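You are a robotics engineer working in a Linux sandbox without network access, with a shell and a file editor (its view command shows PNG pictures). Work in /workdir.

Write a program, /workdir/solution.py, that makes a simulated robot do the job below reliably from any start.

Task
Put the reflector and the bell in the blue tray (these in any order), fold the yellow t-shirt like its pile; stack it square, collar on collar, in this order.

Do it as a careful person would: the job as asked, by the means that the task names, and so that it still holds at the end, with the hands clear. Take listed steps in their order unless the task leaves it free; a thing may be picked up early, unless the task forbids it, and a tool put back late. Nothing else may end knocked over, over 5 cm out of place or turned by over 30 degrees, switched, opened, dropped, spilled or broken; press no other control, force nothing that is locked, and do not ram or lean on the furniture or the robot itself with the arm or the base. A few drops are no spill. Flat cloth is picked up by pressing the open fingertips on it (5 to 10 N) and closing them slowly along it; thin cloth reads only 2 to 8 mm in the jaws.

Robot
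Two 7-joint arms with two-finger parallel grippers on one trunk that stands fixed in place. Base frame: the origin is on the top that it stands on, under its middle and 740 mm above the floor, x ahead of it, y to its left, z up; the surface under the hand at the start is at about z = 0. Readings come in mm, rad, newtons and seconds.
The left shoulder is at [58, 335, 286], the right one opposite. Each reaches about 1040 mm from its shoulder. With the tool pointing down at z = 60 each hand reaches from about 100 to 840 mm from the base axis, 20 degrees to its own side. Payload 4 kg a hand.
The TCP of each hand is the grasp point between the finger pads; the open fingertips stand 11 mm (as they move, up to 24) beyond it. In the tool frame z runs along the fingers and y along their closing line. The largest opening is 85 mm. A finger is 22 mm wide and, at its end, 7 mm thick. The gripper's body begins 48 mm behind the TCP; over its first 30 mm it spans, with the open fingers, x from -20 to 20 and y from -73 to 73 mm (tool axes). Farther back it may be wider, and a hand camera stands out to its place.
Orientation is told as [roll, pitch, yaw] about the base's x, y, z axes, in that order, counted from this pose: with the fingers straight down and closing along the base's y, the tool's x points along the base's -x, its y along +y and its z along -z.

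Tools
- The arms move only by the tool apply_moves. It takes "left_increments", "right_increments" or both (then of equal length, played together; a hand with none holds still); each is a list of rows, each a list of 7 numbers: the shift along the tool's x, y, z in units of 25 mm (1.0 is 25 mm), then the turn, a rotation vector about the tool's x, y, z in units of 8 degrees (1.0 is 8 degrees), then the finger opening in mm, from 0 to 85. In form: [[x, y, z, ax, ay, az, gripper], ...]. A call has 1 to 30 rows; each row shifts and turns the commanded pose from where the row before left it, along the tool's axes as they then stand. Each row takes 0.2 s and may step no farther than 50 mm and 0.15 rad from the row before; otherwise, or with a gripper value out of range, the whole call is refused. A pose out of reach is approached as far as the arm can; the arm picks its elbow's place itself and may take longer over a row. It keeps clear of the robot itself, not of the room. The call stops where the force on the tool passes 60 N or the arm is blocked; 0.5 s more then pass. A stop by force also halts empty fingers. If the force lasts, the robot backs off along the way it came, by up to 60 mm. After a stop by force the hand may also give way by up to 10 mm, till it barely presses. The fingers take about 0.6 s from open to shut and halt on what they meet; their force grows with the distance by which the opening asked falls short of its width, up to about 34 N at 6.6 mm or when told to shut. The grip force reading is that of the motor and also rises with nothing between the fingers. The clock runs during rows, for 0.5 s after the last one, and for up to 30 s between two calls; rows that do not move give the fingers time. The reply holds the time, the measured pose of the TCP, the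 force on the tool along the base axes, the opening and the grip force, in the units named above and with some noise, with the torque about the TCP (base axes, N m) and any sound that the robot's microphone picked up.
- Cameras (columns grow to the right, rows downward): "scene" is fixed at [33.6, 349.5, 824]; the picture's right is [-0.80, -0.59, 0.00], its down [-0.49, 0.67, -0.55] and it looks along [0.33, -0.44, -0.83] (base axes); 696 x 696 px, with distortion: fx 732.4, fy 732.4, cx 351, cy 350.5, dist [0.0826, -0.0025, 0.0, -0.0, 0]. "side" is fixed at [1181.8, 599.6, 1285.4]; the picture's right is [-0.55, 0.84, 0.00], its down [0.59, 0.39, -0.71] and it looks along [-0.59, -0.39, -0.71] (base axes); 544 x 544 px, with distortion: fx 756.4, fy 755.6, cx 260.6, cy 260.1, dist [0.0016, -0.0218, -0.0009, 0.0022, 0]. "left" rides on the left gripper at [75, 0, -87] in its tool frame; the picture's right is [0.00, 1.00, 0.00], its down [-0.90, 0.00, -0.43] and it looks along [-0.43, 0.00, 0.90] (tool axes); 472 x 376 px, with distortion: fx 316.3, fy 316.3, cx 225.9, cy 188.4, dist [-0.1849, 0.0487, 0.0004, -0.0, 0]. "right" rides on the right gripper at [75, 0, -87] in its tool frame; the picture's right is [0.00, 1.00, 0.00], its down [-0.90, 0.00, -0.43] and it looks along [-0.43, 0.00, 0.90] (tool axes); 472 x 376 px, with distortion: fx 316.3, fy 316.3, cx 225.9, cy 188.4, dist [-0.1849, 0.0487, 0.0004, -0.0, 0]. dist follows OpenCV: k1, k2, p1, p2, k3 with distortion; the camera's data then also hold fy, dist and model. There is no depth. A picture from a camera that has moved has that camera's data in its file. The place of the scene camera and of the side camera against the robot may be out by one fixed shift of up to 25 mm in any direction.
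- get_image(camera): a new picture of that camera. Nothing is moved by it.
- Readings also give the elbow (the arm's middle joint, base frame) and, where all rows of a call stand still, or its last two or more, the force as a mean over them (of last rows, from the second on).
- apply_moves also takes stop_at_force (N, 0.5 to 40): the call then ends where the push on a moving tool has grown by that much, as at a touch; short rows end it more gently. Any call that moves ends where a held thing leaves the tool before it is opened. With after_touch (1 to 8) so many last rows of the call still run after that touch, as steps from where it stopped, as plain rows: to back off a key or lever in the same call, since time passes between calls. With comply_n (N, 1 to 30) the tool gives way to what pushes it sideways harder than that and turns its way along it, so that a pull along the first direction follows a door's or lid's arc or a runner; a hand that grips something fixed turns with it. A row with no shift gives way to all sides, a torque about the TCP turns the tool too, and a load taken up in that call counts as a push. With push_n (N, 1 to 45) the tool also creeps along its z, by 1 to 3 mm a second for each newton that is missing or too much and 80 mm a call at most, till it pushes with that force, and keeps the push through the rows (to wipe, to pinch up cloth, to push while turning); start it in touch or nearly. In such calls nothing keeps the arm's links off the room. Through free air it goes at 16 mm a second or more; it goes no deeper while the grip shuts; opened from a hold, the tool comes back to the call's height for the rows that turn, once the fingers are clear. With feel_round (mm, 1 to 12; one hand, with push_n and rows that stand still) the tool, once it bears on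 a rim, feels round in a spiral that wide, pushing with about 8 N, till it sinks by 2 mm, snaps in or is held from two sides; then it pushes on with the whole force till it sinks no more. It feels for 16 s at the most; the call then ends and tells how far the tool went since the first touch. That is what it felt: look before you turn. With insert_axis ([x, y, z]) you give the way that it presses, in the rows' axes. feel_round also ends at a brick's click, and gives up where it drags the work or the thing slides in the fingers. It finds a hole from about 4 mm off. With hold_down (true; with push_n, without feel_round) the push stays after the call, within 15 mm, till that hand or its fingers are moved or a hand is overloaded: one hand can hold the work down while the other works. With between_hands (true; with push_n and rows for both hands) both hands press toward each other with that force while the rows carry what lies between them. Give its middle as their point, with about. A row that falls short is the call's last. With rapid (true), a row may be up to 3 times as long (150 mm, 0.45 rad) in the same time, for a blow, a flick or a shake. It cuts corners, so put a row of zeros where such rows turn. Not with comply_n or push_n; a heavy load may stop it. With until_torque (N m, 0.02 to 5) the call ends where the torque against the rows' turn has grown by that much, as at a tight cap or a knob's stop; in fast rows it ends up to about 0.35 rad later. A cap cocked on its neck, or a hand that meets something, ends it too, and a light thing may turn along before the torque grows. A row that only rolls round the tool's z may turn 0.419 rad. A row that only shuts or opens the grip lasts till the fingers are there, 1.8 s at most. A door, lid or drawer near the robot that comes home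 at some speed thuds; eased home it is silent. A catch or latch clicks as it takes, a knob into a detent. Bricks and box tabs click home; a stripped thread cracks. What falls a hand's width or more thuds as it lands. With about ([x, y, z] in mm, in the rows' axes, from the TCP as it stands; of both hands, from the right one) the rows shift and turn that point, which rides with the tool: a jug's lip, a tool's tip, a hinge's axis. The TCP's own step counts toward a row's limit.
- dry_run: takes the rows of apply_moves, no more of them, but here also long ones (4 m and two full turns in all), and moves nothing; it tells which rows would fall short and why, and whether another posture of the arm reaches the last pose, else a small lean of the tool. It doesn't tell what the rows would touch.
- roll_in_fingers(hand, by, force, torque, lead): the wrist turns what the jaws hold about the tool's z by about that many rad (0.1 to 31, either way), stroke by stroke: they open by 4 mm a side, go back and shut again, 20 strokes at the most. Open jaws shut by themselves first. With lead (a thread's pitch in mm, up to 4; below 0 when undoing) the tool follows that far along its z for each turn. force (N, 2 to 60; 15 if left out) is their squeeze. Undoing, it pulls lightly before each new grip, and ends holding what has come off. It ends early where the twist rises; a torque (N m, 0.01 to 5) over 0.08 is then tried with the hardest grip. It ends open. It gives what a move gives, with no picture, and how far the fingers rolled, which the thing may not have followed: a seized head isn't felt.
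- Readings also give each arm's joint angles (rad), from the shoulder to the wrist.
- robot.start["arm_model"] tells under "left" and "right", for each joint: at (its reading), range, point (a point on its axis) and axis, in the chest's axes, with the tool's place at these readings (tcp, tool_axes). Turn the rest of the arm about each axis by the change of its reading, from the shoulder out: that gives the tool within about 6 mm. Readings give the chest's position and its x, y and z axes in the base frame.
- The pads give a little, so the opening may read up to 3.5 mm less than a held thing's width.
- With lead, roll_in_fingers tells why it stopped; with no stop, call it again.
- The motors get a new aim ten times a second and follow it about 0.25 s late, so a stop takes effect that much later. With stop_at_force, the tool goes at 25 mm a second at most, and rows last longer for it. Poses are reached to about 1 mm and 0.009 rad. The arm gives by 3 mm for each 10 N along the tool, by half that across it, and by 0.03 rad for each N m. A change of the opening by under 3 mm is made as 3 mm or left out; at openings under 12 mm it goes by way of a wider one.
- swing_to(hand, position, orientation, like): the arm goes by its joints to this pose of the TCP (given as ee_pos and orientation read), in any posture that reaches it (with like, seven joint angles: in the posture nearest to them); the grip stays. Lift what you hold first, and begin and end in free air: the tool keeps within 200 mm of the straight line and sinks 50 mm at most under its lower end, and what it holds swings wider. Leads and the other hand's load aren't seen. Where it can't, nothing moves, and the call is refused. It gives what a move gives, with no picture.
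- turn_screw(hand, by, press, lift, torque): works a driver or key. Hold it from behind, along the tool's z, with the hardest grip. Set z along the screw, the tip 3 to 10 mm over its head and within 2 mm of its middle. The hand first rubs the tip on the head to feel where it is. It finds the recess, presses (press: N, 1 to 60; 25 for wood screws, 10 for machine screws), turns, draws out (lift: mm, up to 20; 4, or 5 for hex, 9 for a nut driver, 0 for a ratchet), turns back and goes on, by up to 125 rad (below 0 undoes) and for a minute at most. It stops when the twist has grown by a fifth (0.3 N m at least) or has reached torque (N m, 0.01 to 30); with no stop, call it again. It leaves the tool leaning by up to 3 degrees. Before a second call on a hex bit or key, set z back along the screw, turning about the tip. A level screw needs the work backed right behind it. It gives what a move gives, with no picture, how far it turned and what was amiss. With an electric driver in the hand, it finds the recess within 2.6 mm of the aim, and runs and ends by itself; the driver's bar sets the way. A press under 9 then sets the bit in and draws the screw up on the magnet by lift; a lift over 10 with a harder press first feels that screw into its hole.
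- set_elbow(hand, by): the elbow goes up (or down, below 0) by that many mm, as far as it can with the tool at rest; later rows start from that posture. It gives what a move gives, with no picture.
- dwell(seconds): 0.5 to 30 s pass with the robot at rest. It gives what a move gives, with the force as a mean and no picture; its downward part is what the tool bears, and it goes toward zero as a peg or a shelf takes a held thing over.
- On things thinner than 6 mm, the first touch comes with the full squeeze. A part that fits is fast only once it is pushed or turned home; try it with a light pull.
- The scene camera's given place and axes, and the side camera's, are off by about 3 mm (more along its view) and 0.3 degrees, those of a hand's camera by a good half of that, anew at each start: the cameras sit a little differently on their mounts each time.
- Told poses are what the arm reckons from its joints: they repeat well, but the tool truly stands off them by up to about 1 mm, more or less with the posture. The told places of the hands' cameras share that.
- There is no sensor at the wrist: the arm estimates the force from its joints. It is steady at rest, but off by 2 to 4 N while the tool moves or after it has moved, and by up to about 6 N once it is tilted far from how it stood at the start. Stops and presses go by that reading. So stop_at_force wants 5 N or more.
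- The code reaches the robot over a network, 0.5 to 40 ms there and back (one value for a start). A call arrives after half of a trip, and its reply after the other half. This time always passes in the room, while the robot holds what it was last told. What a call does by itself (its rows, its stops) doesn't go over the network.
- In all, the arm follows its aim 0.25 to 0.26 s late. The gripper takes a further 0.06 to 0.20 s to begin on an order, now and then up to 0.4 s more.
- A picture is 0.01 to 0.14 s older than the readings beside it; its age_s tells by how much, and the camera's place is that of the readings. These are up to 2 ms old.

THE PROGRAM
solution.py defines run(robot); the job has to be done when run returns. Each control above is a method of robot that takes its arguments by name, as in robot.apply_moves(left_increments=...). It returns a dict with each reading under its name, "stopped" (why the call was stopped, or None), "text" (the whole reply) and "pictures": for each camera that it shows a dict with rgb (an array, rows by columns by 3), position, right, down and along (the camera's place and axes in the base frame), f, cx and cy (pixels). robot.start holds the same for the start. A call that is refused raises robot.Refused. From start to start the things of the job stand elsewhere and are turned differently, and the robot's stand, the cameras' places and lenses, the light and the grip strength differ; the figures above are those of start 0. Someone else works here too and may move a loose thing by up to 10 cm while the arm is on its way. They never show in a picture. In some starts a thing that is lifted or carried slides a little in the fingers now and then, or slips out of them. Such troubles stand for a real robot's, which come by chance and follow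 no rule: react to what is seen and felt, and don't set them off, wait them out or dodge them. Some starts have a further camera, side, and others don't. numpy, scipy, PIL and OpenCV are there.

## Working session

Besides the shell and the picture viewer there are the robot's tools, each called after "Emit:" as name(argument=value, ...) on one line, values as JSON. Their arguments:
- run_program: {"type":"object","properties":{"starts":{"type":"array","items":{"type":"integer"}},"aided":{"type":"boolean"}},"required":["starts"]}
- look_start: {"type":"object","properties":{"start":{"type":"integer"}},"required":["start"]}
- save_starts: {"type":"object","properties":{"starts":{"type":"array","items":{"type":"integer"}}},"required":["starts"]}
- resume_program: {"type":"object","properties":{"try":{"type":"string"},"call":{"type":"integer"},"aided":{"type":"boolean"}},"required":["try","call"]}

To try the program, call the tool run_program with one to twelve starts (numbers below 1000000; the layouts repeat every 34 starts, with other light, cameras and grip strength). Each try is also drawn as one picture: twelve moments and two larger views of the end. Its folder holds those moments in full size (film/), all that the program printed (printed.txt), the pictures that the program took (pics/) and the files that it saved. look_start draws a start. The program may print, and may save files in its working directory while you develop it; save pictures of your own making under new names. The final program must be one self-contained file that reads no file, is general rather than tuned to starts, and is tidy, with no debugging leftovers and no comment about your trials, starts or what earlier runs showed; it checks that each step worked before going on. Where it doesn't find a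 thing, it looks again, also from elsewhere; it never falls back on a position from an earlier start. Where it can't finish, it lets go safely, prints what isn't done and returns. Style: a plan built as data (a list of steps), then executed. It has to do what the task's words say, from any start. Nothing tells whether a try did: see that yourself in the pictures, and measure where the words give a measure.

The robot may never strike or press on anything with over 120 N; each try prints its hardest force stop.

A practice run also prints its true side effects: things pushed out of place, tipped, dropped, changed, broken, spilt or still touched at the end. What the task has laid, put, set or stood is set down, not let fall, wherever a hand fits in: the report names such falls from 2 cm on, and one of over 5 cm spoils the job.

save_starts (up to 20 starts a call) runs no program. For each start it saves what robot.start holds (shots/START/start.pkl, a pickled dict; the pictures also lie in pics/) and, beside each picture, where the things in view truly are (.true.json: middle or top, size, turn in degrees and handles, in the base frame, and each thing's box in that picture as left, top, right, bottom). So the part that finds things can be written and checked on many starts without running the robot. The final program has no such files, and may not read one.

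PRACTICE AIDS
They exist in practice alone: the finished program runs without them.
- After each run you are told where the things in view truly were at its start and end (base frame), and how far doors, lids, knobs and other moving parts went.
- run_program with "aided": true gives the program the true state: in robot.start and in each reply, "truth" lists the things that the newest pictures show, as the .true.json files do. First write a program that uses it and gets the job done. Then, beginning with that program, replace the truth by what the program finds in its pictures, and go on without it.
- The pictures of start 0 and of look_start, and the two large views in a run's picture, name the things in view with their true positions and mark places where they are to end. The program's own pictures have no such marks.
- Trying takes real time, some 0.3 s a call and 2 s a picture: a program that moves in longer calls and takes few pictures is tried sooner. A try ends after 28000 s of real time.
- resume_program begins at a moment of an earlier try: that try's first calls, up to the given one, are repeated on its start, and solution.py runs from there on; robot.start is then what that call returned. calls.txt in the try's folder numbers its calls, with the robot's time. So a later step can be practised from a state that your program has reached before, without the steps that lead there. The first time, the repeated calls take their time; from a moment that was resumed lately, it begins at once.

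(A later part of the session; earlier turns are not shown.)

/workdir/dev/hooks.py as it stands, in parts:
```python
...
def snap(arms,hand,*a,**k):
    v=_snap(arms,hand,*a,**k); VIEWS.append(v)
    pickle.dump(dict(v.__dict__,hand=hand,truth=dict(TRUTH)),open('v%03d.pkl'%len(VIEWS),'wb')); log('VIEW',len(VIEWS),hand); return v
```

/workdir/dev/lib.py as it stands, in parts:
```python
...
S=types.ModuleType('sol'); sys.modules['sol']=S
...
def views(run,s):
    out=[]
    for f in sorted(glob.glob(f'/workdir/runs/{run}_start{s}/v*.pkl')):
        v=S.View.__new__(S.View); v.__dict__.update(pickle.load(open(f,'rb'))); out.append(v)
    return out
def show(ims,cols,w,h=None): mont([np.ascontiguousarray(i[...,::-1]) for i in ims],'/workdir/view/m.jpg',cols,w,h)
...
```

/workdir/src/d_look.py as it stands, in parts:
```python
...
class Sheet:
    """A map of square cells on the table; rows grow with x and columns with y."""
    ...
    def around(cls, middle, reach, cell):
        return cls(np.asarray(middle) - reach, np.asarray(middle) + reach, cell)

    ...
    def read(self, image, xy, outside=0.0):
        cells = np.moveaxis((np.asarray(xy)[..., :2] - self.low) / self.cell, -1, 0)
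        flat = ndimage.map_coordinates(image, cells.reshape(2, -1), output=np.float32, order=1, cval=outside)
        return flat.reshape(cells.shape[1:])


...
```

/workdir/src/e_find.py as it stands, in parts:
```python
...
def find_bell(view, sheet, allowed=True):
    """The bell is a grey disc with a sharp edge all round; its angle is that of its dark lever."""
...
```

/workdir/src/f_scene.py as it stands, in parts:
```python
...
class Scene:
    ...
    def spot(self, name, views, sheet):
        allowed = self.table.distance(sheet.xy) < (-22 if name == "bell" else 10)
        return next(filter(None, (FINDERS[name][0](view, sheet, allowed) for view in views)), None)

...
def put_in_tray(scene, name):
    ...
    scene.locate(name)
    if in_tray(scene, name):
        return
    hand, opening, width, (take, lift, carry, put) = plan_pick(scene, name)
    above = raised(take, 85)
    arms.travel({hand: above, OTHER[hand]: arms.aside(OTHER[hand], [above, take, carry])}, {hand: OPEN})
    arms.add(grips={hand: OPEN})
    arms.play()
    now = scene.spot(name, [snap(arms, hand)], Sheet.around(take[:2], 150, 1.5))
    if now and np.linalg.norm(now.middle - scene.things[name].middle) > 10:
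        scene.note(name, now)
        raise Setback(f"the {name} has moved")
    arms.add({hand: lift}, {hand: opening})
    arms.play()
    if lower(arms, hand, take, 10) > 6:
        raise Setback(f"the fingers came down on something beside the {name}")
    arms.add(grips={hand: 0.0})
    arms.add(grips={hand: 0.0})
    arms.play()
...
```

```bash
cd /workdir && cat dev/x1.py dev/hooks.py dev/x3.py dev/build.sh
```

```text
# ---- experiment
import os, time, pickle
START=int(os.getcwd().split('start')[-1]); VAR=START//34
LOG=open('log.txt','w')
def log(*a): print(*a,file=LOG,flush=True)
_call=Arms.call
def call(self,control,**k):
    t0=time.time(); _call(self,control,**k); r=self.reading
    dev=[np.round(np.linalg.norm(posture(h,pose_from_reading(h,r))[2][14]-r[h+'_elbow'])) for h in HANDS]
    log(control,'t %.1f real %.0f'%(r['time'],time.time()-t0),r['stopped'],[(h[0],r[h+'_ee_pos'],r[h+'_ft_force'],r[h+'_gripper_width']) for h in HANDS],'elb',*dev)
Arms.call=call
TRUTH={}
class Rob:
    def __init__(s,r): s.r=r; s.start=r.start; s.Refused=r.Refused; s.n=0; s.note(r.start)
    def note(s,x):
        for t in x.get('truth',[]):
            if not (t['name'].startswith('folded') and t['centre'][2]<20): TRUTH[t['name']]=t
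    def __getattr__(s,n):
        def f(**k):
            x=getattr(s.r,n)(**k); s.note(x); s.n+=1; return x
        return f
def mark(arms,tag):
    log('MARK',tag,arms.robot.n,TRUTH.get('yellow t-shirt'))
def P(xy,z): return at_height(xy,z)
def up(p,dz): return p+np.array([0,0,dz,0,0,0])
def pinch(arms,poses,opening=36,push=None):
    g={}; poses={h:up(p,7*np.sin(np.linalg.norm(p[4:]))) for h,p in poses.items()}
    if len(poses)==1:
        (h,p),=poses.items(); g={OTHER[h]:arms.aside(OTHER[h],arms.coming[h])}
    arms.travel({**g,**{h:up(p,70) for h,p in poses.items()}},{h:opening for h in poses})
    arms.play(); arms.pose=arms.measured()
    arms.add({h:up(p,12) for h,p in poses.items()}); arms.add(poses,rows=2)
    if push:
        arms.play()
        arms.add(grips={h:opening for h in poses},rows=5)
    else: arms.add(grips={h:opening for h in poses})
    for o in list(np.arange(opening-7,3,-7))+[0,0]: arms.add(grips={h:float(o) for h in poses})
    arms.play(**({'push_n':push} if push else {}))
    log('widths',[arms.width(h) for h in poses])
def carry(arms,options,tag,opening=36,push=None,step=ROW_SHIFT,mid=None,release=30,back=None):
    res=[orient(t,arms.boxes) for t in options]
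    poses,cost=min(res,key=lambda r:r[1]); log(tag,'cost',[round(r[1],1) for r in res],{h:np.round(np.degrees(p[0,3:])).tolist() for h,p in poses.items()})
    arms.coming=poses
    pinch(arms,{h:p[0] for h,p in poses.items()},opening,push)
    w0=[arms.width(h) for h in poses]
    if mid:
        arms.follow({h:p[1:mid+1] for h,p in poses.items()},step); arms.play()
        arms.robot.get_image(camera='side'); mark(arms,tag+'_mid')
        arms.follow({h:p[mid+1:] for h,p in poses.items()},step)
    else: arms.follow({h:p[1:] for h,p in poses.items()},step)
    arms.add(grips={h:release for h in poses},rows=2)
    arms.add({h:up(p[-1],25)+(0 if back is None else np.r_[back,0,0,0,0]) for h,p in poses.items()},rows=2)
    arms.add({h:up(arms.pose[h],60) for h in poses})
    arms.play()
    print(tag,'%.0f'%cost,w0,end='; ')
def lay_tracks(pl,pr,span,length,end,d,drag,closing,insist,lean_end=0.0):
    """d: direction of the laying move"""
    w=-across(d) if across(d)[1]<0 else across(d)
    w=w if w@(pl-pr)>0 else -w
    m0=(pl+pr)/2; w0=unit(pl-pr); s0=np.linalg.norm(pl-pr)
    touch=end-d*(length+drag)
    top=length+35
    mids=[m0,m0,m0*.7+touch*.3,touch,touch+d*(drag+.3*length),touch+d*(drag+.75*length),end]
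    zs=[1.5,90,top,length+10,.7*length,.25*length+5,10]
    a=wrap(bearing(w)-bearing(w0))
    turns=np.array([0,0,.6,1,1,1,1])*a
    spans=[s0,min(span,s0+30),span,span,span,span,span]
    out={}
    for h,sg in (('left',1),('right',-1)):
        pts=[P(m+sg*heading(bearing(w0)+t)*s/2,z) for m,z,t,s in zip(mids,zs,turns,spans)]
        out[h]=Track(np.array(pts),[1,0,0,0,0,0,1],closing[h],insist,turns)
    return out
def arc(a,b,z0,z1,k=.75):
    r=np.linalg.norm(b-a)/2
    return np.array([P(a+(b-a)*(1-np.cos(t))/2,z0+(z1-z0)*t/np.pi+k*r*np.sin(t)) for t in np.linspace(0,np.pi,5)])
def own():
    T=TRUTH['yellow t-shirt']; return [np.array(p[:2]) for p in T['own_corners']],np.array(T['neck'][:2]),np.array(T['centre'][:2])
def see(arms,c,r,tag):
    look_at(arms,disc(c,r)); mark(arms,tag)
def run(robot):
    try: run1(Rob(robot))
    except Setback as e: print('SETBACK',e)
def run1(robot):
    arms=Arms(robot)
    for h in ('right','left'): arms.swing(h,from_polar(h,[SIDE[h]*.0,400,330,0,0,0]))
    for az in (45,-25):
        arms.travel({h:from_polar(h,[SIDE[h]*np.radians(az),420,440,0,np.radians(25),0]) for h in HANDS}); arms.add(); arms.play()
        for h in HANDS: snap(arms,h)
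    t=TRUTH['blue tray']; tray=Box(np.array(t['centre'][:2]),np.radians(t['yaw']+90),170,130,35)
    t=TRUTH['folded yellow t-shirt']; log(t)
    arms.boxes=[tray]
    for name,slot in (('reflector',40),('bell',-40)):
        t=TRUTH[name]; look_at(arms,disc(t['centre'],70),hands=['right']); t=TRUTH[name]
        c=np.array(t['centre'][:2]); yaw=np.radians(t['yaw']); turn=wrap(tray.angle-yaw,np.pi)
        goal=tray.point(slot)
        poses,cost=orient({'right':Track(np.array([P(c,3),P(c,80),P(goal,80),P(goal,7)]),[1,1,1,1],yaw+np.pi/2,300,[0,0,turn,turn])},[])
        p=poses['right']; p[:,4:]=p[0,4:]*0
        arms.travel({'right':p[1],'left':arms.aside('left',p)},{'right':75}); arms.add({'right':p[0]},step=30); arms.add(grips={'right':0}); arms.play()
        w=arms.width('right')
        arms.follow({'right':p[1:3]}); arms.add({'right':up(p[3],12)}); arms.play()
        arms.add({'right':up(p[3],-4)}); arms.play(stop_at_force=6)
        arms.add(grips={'right':w+14},rows=2); arms.add({'right':p[2]}); arms.play()
        print(name,w,end='; ')
    pile=TRUTH['folded yellow t-shirt']
    pc=np.array(pile['centre'][:2]); 
    yc=((tray.middle[1]+100)+(pc[1]-140))/2
    o,neck,c=own(); see(arms,c,150,'heap'); o,neck,c=own()
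    A,B=o[2],o[3]; u=unit(A-B); A=A+u*4; B=B-u*14
    cl=bearing(u)+np.pi/2
    carry(arms,[lay_tracks(A,B,410,330,np.array([200,yc]),np.array([-1.,0]),30,{'left':cl,'right':cl},20)],'cuffs',mid=3,release=40)
    see(arms,[370,yc],240,'up'); o,neck,c=own()
    H=sorted(o[:2],key=lambda p:-p[1]); v=unit(H[0]-H[1]); cl=bearing(v)+np.pi/2
    drag=[10,60,35][VAR%3]
    carry(arms,[lay_tracks(H[0],H[1],305,420,np.array([165,yc]),np.array([-1.,0]),drag,{'left':cl,'right':cl},20)],'hem',mid=3,release=40)
    see(arms,[365,yc],265,'flat')
    o,neck,c=own()
    hm=(o[0]+o[1])/2; ax=unit(neck-hm); lat=across(ax)
    loc=lambda p:np.round([(p-hm)@ax,(p-hm)@lat])
    log('local',[loc(p) for p in o],loc(neck))
    for sg in (1,-1):
        o,_,_=own()
        hem=max(o[:2],key=lambda p:sg*p@lat); cuff=max(o[2:],key=lambda p:sg*p@lat)
        mirror=lambda p:p-2*lat*((p-hm)@lat-sg*90)
        tr=[Track(arc(p,mirror(p),1.5,12),[1,0,0,0,1],bearing(lat),10) for p in (hem,cuff)]
        carry(arms,[dict(zip(hs,tr)) for hs in (HANDS,HANDS[::-1])],'side%d'%sg,step=35)
        see(arms,hm+ax*200,240,'side%d'%sg)
    L=(neck-hm)@ax
    foldat=L+25-229
    tr=lambda s:Track(arc(hm+lat*s,hm+lat*s+ax*(2*foldat-12),4,22),[1,0,0,0,1],bearing(ax),10)
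    if VAR%2==0: carry(arms,[{h:tr(0)} for h in HANDS],'half',opening=45,push=7)
    else: carry(arms,[{'left':tr(70),'right':tr(-70)}],'half',opening=45,push=7)
    see(arms,hm+ax*(foldat+115),170,'half')
    T=TRUTH['yellow t-shirt']
    near=min((np.array(p[:2])-hm)@ax for p in T['corners'])
    g=hm+ax*(near+22)
    pile=TRUTH['folded yellow t-shirt']; pc=np.array(pile['centre'][:2])
    d=unit(pc-np.array(pile['neck'][:2])) if 'neck' in pile else None
    if d is None:
        d=heading(np.radians(pile['yaw'])+(np.pi/2 if pile['size'][1]>pile['size'][0] else 0)); d=d*np.sign(d[0])
    end=pc+d*(114-22); R=207; foot=end-d*R
    turn=wrap(bearing(d)-bearing(ax))
    pts=[P(g,12),P(g+ax*30,110),P(g+ax*150,R+30),P(foot,R+42+30),P(foot+d*10,R+42-3)]+[P(foot+d*R*np.sin(a),48+R*np.cos(a)*.92) for a in np.radians([30,60,90])]
    carry(arms,[{h:Track(np.array(pts),[1,0,0,0,0,0,0,1],bearing(ax),30,np.array([0,0,0,1,1,1,1,1])*turn)} for h in HANDS],'stack',opening=50,push=7,mid=3,step=35)
    see(arms,pc,170,'end')
# ---- experiment
import os, time, pickle
START=int(os.getcwd().split('start')[-1]); VAR=START//34
LOG=open('log.txt','w')
def log(*a): print(*a,file=LOG,flush=True)
_call=Arms.call
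def call(self,control,**k):
    t0=time.time(); _call(self,control,**k); r=self.reading
    dev=[np.round(np.linalg.norm(posture(h,pose_from_reading(h,r))[2][14]-r[h+'_elbow'])) for h in HANDS]
    log(control,'t %.1f real %.0f'%(r['time'],time.time()-t0),r['stopped'],[(h[0],r[h+'_ee_pos'],r[h+'_ft_force'],r[h+'_gripper_width']) for h in HANDS],'elb',*dev)
Arms.call=call
TRUTH={}
class Rob:
    def __init__(s,r): s.r=r; s.start=r.start; s.Refused=r.Refused; s.n=0; s.note(r.start)
    def note(s,x):
        for t in x.get('truth',[]):
            if not (t['name'].startswith('folded') and t['centre'][2]<20): TRUTH[t['name']]=t
    def __getattr__(s,n):
        def f(**k):
            x=getattr(s.r,n)(**k); s.note(x); s.n+=1; return x
        return f
def mark(arms,tag):
    log('MARK',tag,arms.robot.n,TRUTH.get('yellow t-shirt'))
_snap=snap; VIEWS=[]
def snap(arms,hand,*a,**k):
    v=_snap(arms,hand,*a,**k); VIEWS.append(v)
    pickle.dump(dict(v.__dict__,hand=hand,truth=dict(TRUTH)),open('v%03d.pkl'%len(VIEWS),'wb')); log('VIEW',len(VIEWS),hand); return v
def run(robot):
    robot=Rob(robot); scene=Scene(robot)
    survey(scene)
    pickle.dump({k:v and v.__dict__ for k,v in dict(scene.things,table=scene.table,shirt=scene.shirt).items()},open('geo.pkl','wb'))
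    for name in ('reflector','bell'):
        for k in range(4):
            try: put_in_tray(scene,name); break
            except Setback as e:
                print('SETBACK',e); let_go(scene.arms)
    if scene.shirt: look_at(scene.arms,disc(scene.shirt.middle,170),nearest=400)
#!/bin/bash
# usage: build.sh extra.py [src files glob]
cd /workdir; out=solution.py; : > $out
for f in ${SRC:-src/*.py} "$@"; do cat $f >> $out; printf '\n\n' >> $out; done
python3 - <<'P'
s=open('/workdir/solution.py').read().rstrip()+'\n'; open('/workdir/solution.py','w').write(s); compile(s,'solution.py','exec'); print(len(s.splitlines()),'lines')
P
```

```bash
cd /workdir && cat dev/lib.py dev/marks.py dev/rect.py dev/util.py dev/mock.py dev/mont.py; ls runs/010_start58 runs/008_start16; cat runs/010_start58/printed.txt | head -20
```

```text
import sys, glob, pickle, types, numpy as np, cv2
sys.path.insert(0,'/workdir/dev')
from mont import mont
S=types.ModuleType('sol'); sys.modules['sol']=S
for f in sorted(glob.glob('/workdir/src/*.py')): exec(compile(open(f).read(),f,'exec'),S.__dict__)
def views(run,s):
    out=[]
    for f in sorted(glob.glob(f'/workdir/runs/{run}_start{s}/v*.pkl')):
        v=S.View.__new__(S.View); v.__dict__.update(pickle.load(open(f,'rb'))); out.append(v)
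    return out
def show(ims,cols,w,h=None): mont([np.ascontiguousarray(i[...,::-1]) for i in ims],'/workdir/view/m.jpg',cols,w,h)
def px(sheet,xy): 
    c=(np.asarray(xy)[...,:2]-sheet.low)/sheet.cell; return np.round(c[...,::-1]).astype(np.int32)
def poly(im,sheet,xy,col=(0,255,0),closed=True,th=1): cv2.polylines(im,[px(sheet,xy)],closed,col,th)
def dot(im,sheet,xy,col=(255,0,0),r=3): cv2.circle(im,tuple(map(int,px(sheet,xy))),r,col,-1)
def text(im,t,at=(5,20),s=.6): cv2.putText(im,str(t),at,0,s,(0,255,0),2 if s>.5 else 1)
import sys, glob, re, cv2, numpy as np, os
sys.path.insert(0,'/workdir/dev')
from mont import mont
# usage: marks.py RUN tags(comma) starts...
run,tags=sys.argv[1],sys.argv[2].split(','); W=int(os.environ.get('W',330))
ims=[]
for s in sys.argv[3:]:
    d=f'/workdir/runs/{run}_start{s}'
    M={l.split()[1]:int(l.split()[2]) for l in open(d+'/log.txt') if l.startswith('MARK')}
    calls=[l.split() for l in open(d+'/calls.txt') if l.split()]; pics=sorted(p for p in glob.glob(d+'/pics/*.png') if '/000_' not in p)
    for t in tags:
        n=sum(c[-1]=='get_image' for c in calls[:M[t]]) if t in M else 0
        f=pics[n-1:n] if n else []
        im=cv2.imread(f[0]) if f else np.zeros((376,472,3),np.uint8)
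        cv2.putText(im,f'{s} {t}',(4,24),0,.8,(0,255,0),2); ims.append(im)
mont(ims,'/workdir/view/m.jpg',int(os.environ.get('C',len(tags))),W)
import sys, glob, cv2, numpy as np, os, ast
sys.path.insert(0,'/workdir/dev')
from util import load, grid, ortho
from mont import mont
def pic(run,s,t):
    d=f'/workdir/runs/{run}_start{s}'
    M={l.split()[1]:(int(l.split()[2]),l.split(None,3)[3]) for l in open(d+'/log.txt') if l.startswith('MARK')}
    calls=[l.split() for l in open(d+'/calls.txt') if l.split()]; pics=sorted(p for p in glob.glob(d+'/pics/*.png') if '/000_' not in p)
    if t not in M: return None,None
    n=sum(c[-1]=='get_image' for c in calls[:M[t][0]])
    return pics[n-1],ast.literal_eval(M[t][1])
if __name__=='__main__':
    run=sys.argv[1]; ims=[]; R=int(os.environ.get('R',290)); W=int(os.environ.get('W',580))
    for a in sys.argv[2:]:
        s,t,*z=a.split(':'); f,T=pic(run,s,t); z=float(z[0]) if z else 3
        if f is None: ims.append(np.zeros((W,W,3),np.uint8)); continue
        c=np.round(T['centre'][:2]).astype(int); xr=(c[0]-R,c[0]+R); yr=(c[1]-R,c[1]+R); res=2*R/W
        im=grid(ortho(load(f),xr,yr,res,z)[0],xr,yr,res)
        for p in T['own_corners']+[T['neck']]: cv2.circle(im,(int((p[1]-yr[0])/res),int((p[0]-xr[0])/res)),3,(0,0,255),-1)
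        cv2.putText(im,a,(30,35),0,.7,(255,255,255),2); ims.append(im)
    mont(ims,'/workdir/view/m.jpg',int(os.environ.get('C',3)),W,W)
import json, cv2, numpy as np, sys
sys.path.insert(0,'/workdir/dev')
from maps import project, ortho
def load(f):
    c=json.load(open(f[:-4]+'.json')); c['rgb']=cv2.imread(f)[...,::-1].copy()
    for k in ('position','right','down','along','dist'): c[k]=np.array(c[k],float)
    return c
def grid(im,xr,yr,res,step=50):
    im=im.copy()
    for x in range(int(np.ceil(xr[0]/step))*step,xr[1],step):
        v=int((x-xr[0])/res); im[v,::4]=255; cv2.putText(im,str(x),(0,v-2),0,.4,(0,255,0),1)
    for y in range(int(np.ceil(yr[0]/step))*step,yr[1],step):
        u=int((y-yr[0])/res); im[::4,u]=255; cv2.putText(im,str(y),(u+2,10),0,.4,(0,255,0),1)
    return im
import sys, os, pickle, json, glob, copy, numpy as np, importlib.util, time
from scipy.spatial.transform import Rotation as Rot
D=np.diag([-1.,1,-1])
def load_solution(path='/workdir/solution.py'):
    sp=importlib.util.spec_from_file_location('sol',path); m=importlib.util.module_from_spec(sp); sys.modules['sol']=m; sp.loader.exec_module(m); return m
class Mock:
    class Refused(Exception): pass
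    def __init__(s,start,S):
        s.S=S; s.start=pickle.load(open(f'/workdir/shots/{start%34}/start.pkl','rb'))
        s.truth=sum((json.load(open(f))['things'] for f in glob.glob(f'/workdir/shots/{start%34}/pics/*.true.json')),[])
        if not any(t['name'].startswith('folded') for t in s.truth): s.truth.append(dict(name='folded yellow t-shirt',centre=[300,450,31],size=[189,229,21],yaw=90))
        s.start['truth']=s.truth; s.r=dict(s.start); s.rows=0
    def setp(s,h,p,R,rough):
        s.r[h+'_ee_pos']=list(np.round(p,1)); s.r[h+'_orientation']=list(Rot.from_matrix(R@D).as_euler('xyz'))
        s.r[h+'_joint angles']=list(rough)
        pose=s.S.pose_from_reading(h,s.r); j,_,b=s.S.posture(h,pose); s.r[h+'_joint angles']=list(j); s.r[h+'_elbow']=b[14]
    def swing_to(s,hand,position,orientation,like):
        s.r=dict(s.r); s.setp(hand,position,Rot.from_euler('xyz',orientation).as_matrix()@D,like); return s.r
    def apply_moves(s,**k):
        s.r=dict(s.r)
        for h in ('left','right'):
            rows=k.get(h+'_increments')
            if rows is None: continue
            assert 1<=len(rows)<=30; n=len(rows)
            p=np.array(s.r[h+'_ee_pos']); R=Rot.from_euler('xyz',s.r[h+'_orientation']).as_matrix()@D
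            for r in rows:
                assert np.linalg.norm(r[:3])*25<=50 and np.radians(np.linalg.norm(r[3:6])*8)<=.15 and 0<=r[6]<=85,r
                p=p+R@np.array(r[:3])*25; R=R@Rot.from_rotvec(np.radians(np.array(r[3:6])*8)).as_matrix()
                s.setp(h,p,R,s.r[h+'_joint angles'])
            s.r[h+'_gripper_width']=max(r[6],3.0)
        s.r['time']+=n*.2+.5; s.r['text']=''; s.r['stopped']=None
        return s.r
    def get_image(s,camera):
        return dict(pictures=s.start['pictures'],truth=s.truth)
if __name__=='__main__':
    os.makedirs('/tmp/m_start'+sys.argv[1],exist_ok=True); os.chdir('/tmp/m_start'+sys.argv[1])
    S=load_solution(); t=time.time(); S.run(Mock(int(sys.argv[1]),S)); print('cpu',time.time()-t)
import sys, cv2, numpy as np
def mont(files,out,cols=2,w=800,h=None):
    ims=[]
    for f in files:
        im=cv2.imread(f) if isinstance(f,str) else f
        hh=h or int(w*0.8)
        s=min(w/im.shape[1],hh/im.shape[0])
        im=cv2.resize(im,None,fx=s,fy=s,interpolation=cv2.INTER_CUBIC if s>1 else cv2.INTER_AREA)
        c=np.zeros((hh,w,3),np.uint8); c[:im.shape[0],:im.shape[1]]=im[:hh,:w]
        if isinstance(f,str): cv2.putText(c,f.split('/')[-1][:-4],(4,16),0,0.55,(0,255,0),1)
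        ims.append(c)
    while len(ims)%cols: ims.append(ims[0]*0)
    cv2.imwrite(out,np.vstack([np.hstack(ims[i:i+cols]) for i in range(0,len(ims),cols)]))
if __name__=='__main__':
    mont(sys.argv[3:],'/workdir/view/m.jpg',int(sys.argv[1]),int(sys.argv[2]))
runs/008_start16:
calls.txt
film
film.png
log.txt
pics
printed.txt
solution.py

runs/010_start58:
calls.txt
film
film.png
geo.pkl
log.txt
pics
printed.txt
solution.py
v001.pkl
v002.pkl
v003.pkl
v004.pkl
v005.pkl
v006.pkl
v007.pkl
v008.pkl
v009.pkl
v010.pkl
v011.pkl
v012.pkl
v013.pkl
v014.pkl
v015.pkl
v016.pkl
v017.pkl
v018.pkl
v019.pkl
v020.pkl
v021.pkl
v022.pkl
v023.pkl
v024.pkl
SETBACK the bell has moved
SETBACK the bell has moved
SETBACK the bell has moved
SETBACK the bell has moved
```

```bash
cd /workdir && W=300 python3 dev/marks.py 008 heap,up,flat,side1,side-1,half,end 16 50 84 1
```

```text
(no output)
```

View /workdir/view/m.jpg

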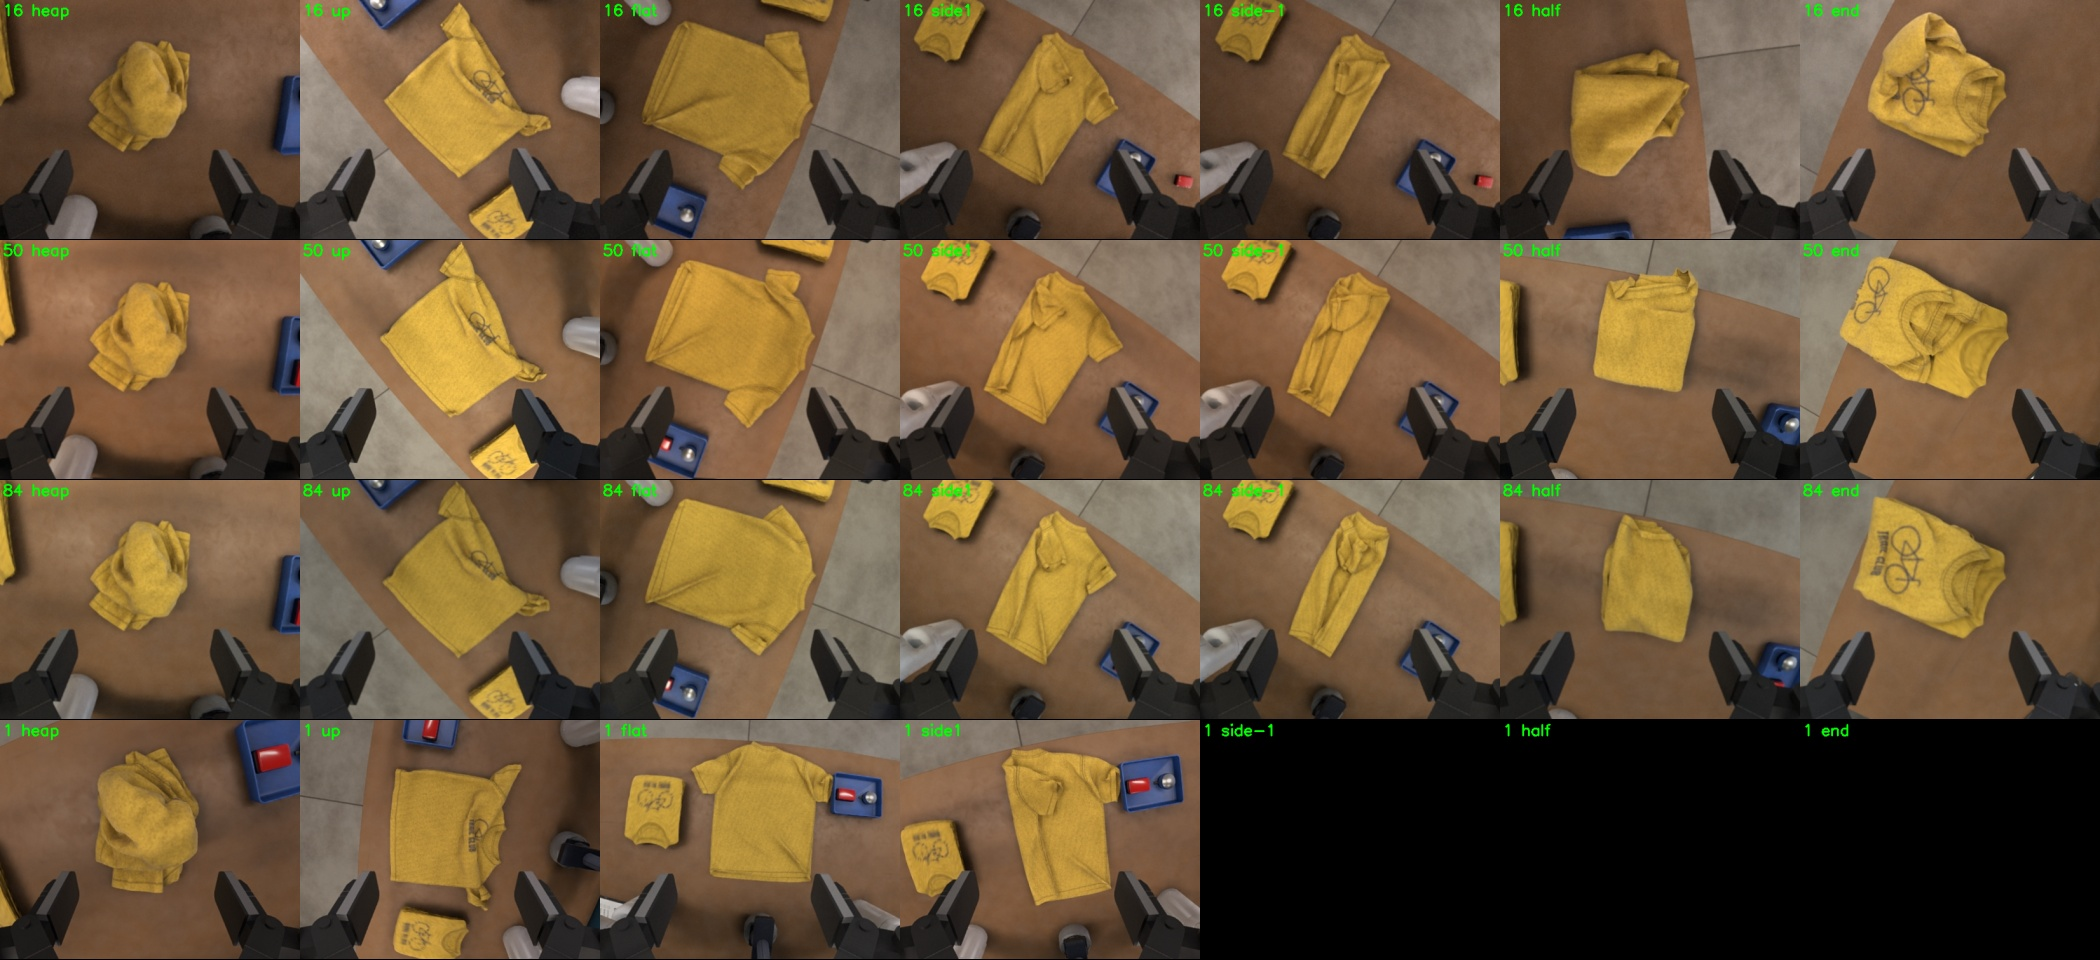

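```bash
cd /workdir && cat > dev/t58.py <<'E'
from lib import *
V=views('010',58)
ims=[]
for k in range(11,19):
    v=V[k]; T=v.truth['bell']; c=np.array(T['centre'][:2])
    sh=S.Sheet.around(c,150,1.5); b=S.find_bell(v,sh)
    print(k,v.hand,np.round(v.position),c,b and np.round(b.middle))
    im=v.rgb.copy(); ims.append(im)
show(ims,4,472,376)
E
python3 dev/t58.py
```

```text
11 left [ 299. -177.  283.] [332. -14.] None
12 left [338. -14. 274.] [332. -14.] [328. -20.]
13 right [450. -54. 134.] [332. -14.] [315. -13.]
14 left [ 298. -177.  283.] [332. -14.] None
15 left [325.  -8. 275.] [332. -14.] [329. -22.]
16 right [453. -54. 134.] [332. -14.] [315. -13.]
17 left [ 299. -178.  282.] [332. -14.] None
18 left [325.  -9. 274.] [332. -14.] [329. -22.]
```

View /workdir/view/m.jpg

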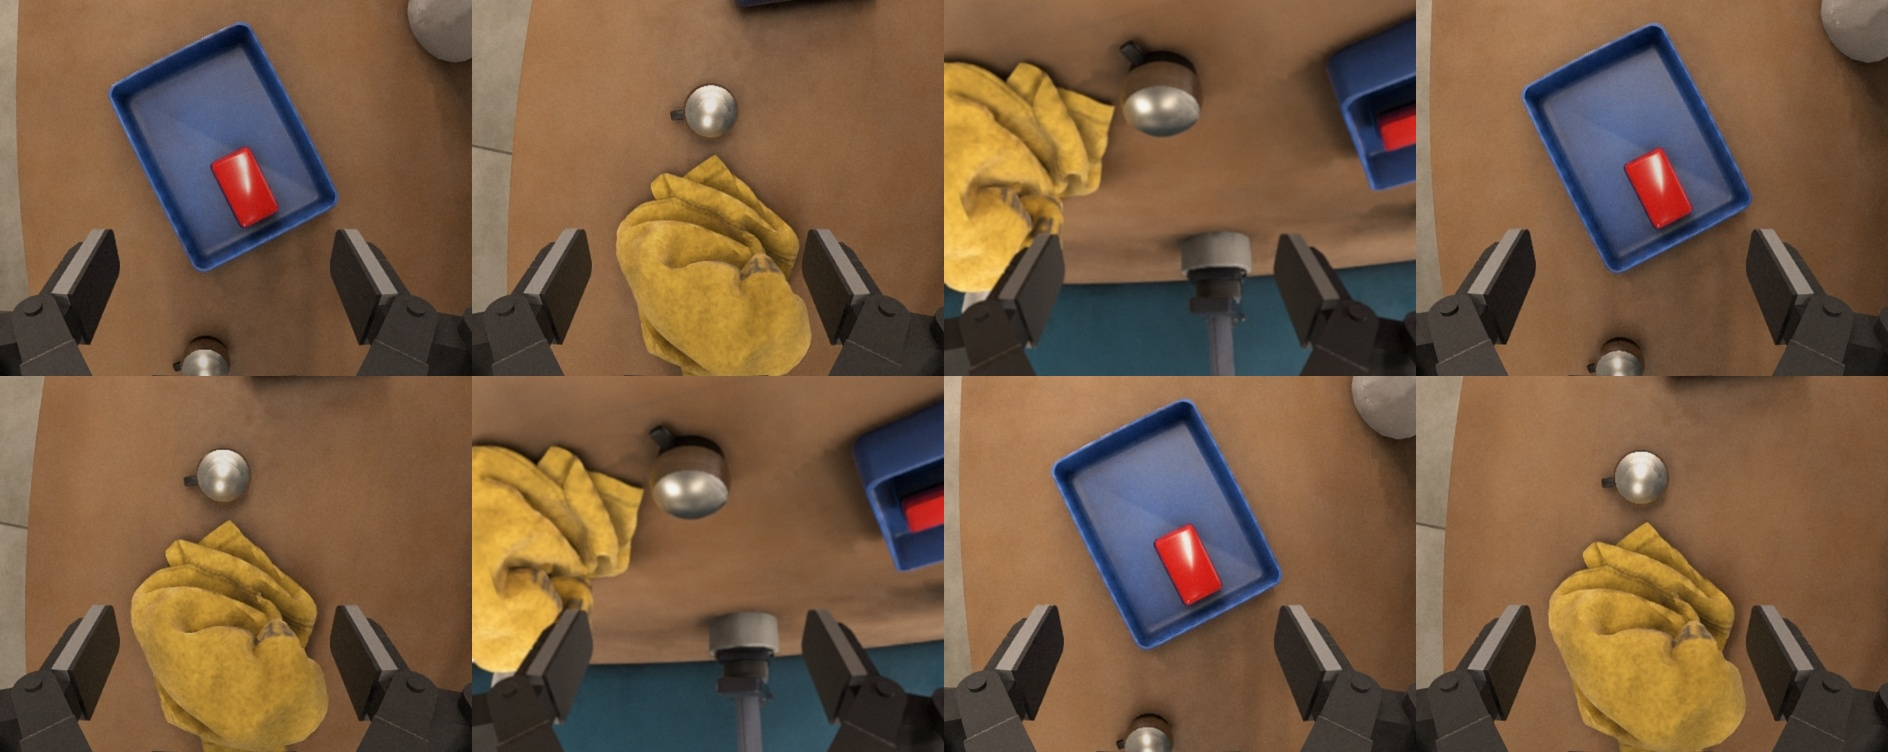

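```bash
cd /workdir && python3 - <<'E'
s=open('src/f_scene.py').read()
s=s.replace('''    now = scene.spot(name, [snap(arms, hand)], Sheet.around(take[:2], 150, 1.5))
    if now and np.linalg.norm(now.middle - scene.things[name].middle) > 10:
''','''    view = snap(arms, hand)
    now = scene.spot(name, [view], Sheet.around(take[:2], 150, 1.5))
    slant = np.linalg.norm(view.position[:2] - take[:2]) / view.position[2]
    if now and np.linalg.norm(now.middle - scene.things[name].middle) > 9 + 16 * slant:
''')
open('src/f_scene.py','w').write(s)
E
dev/build.sh dev/hooks.py dev/x3.py
```

```text
982 lines
```

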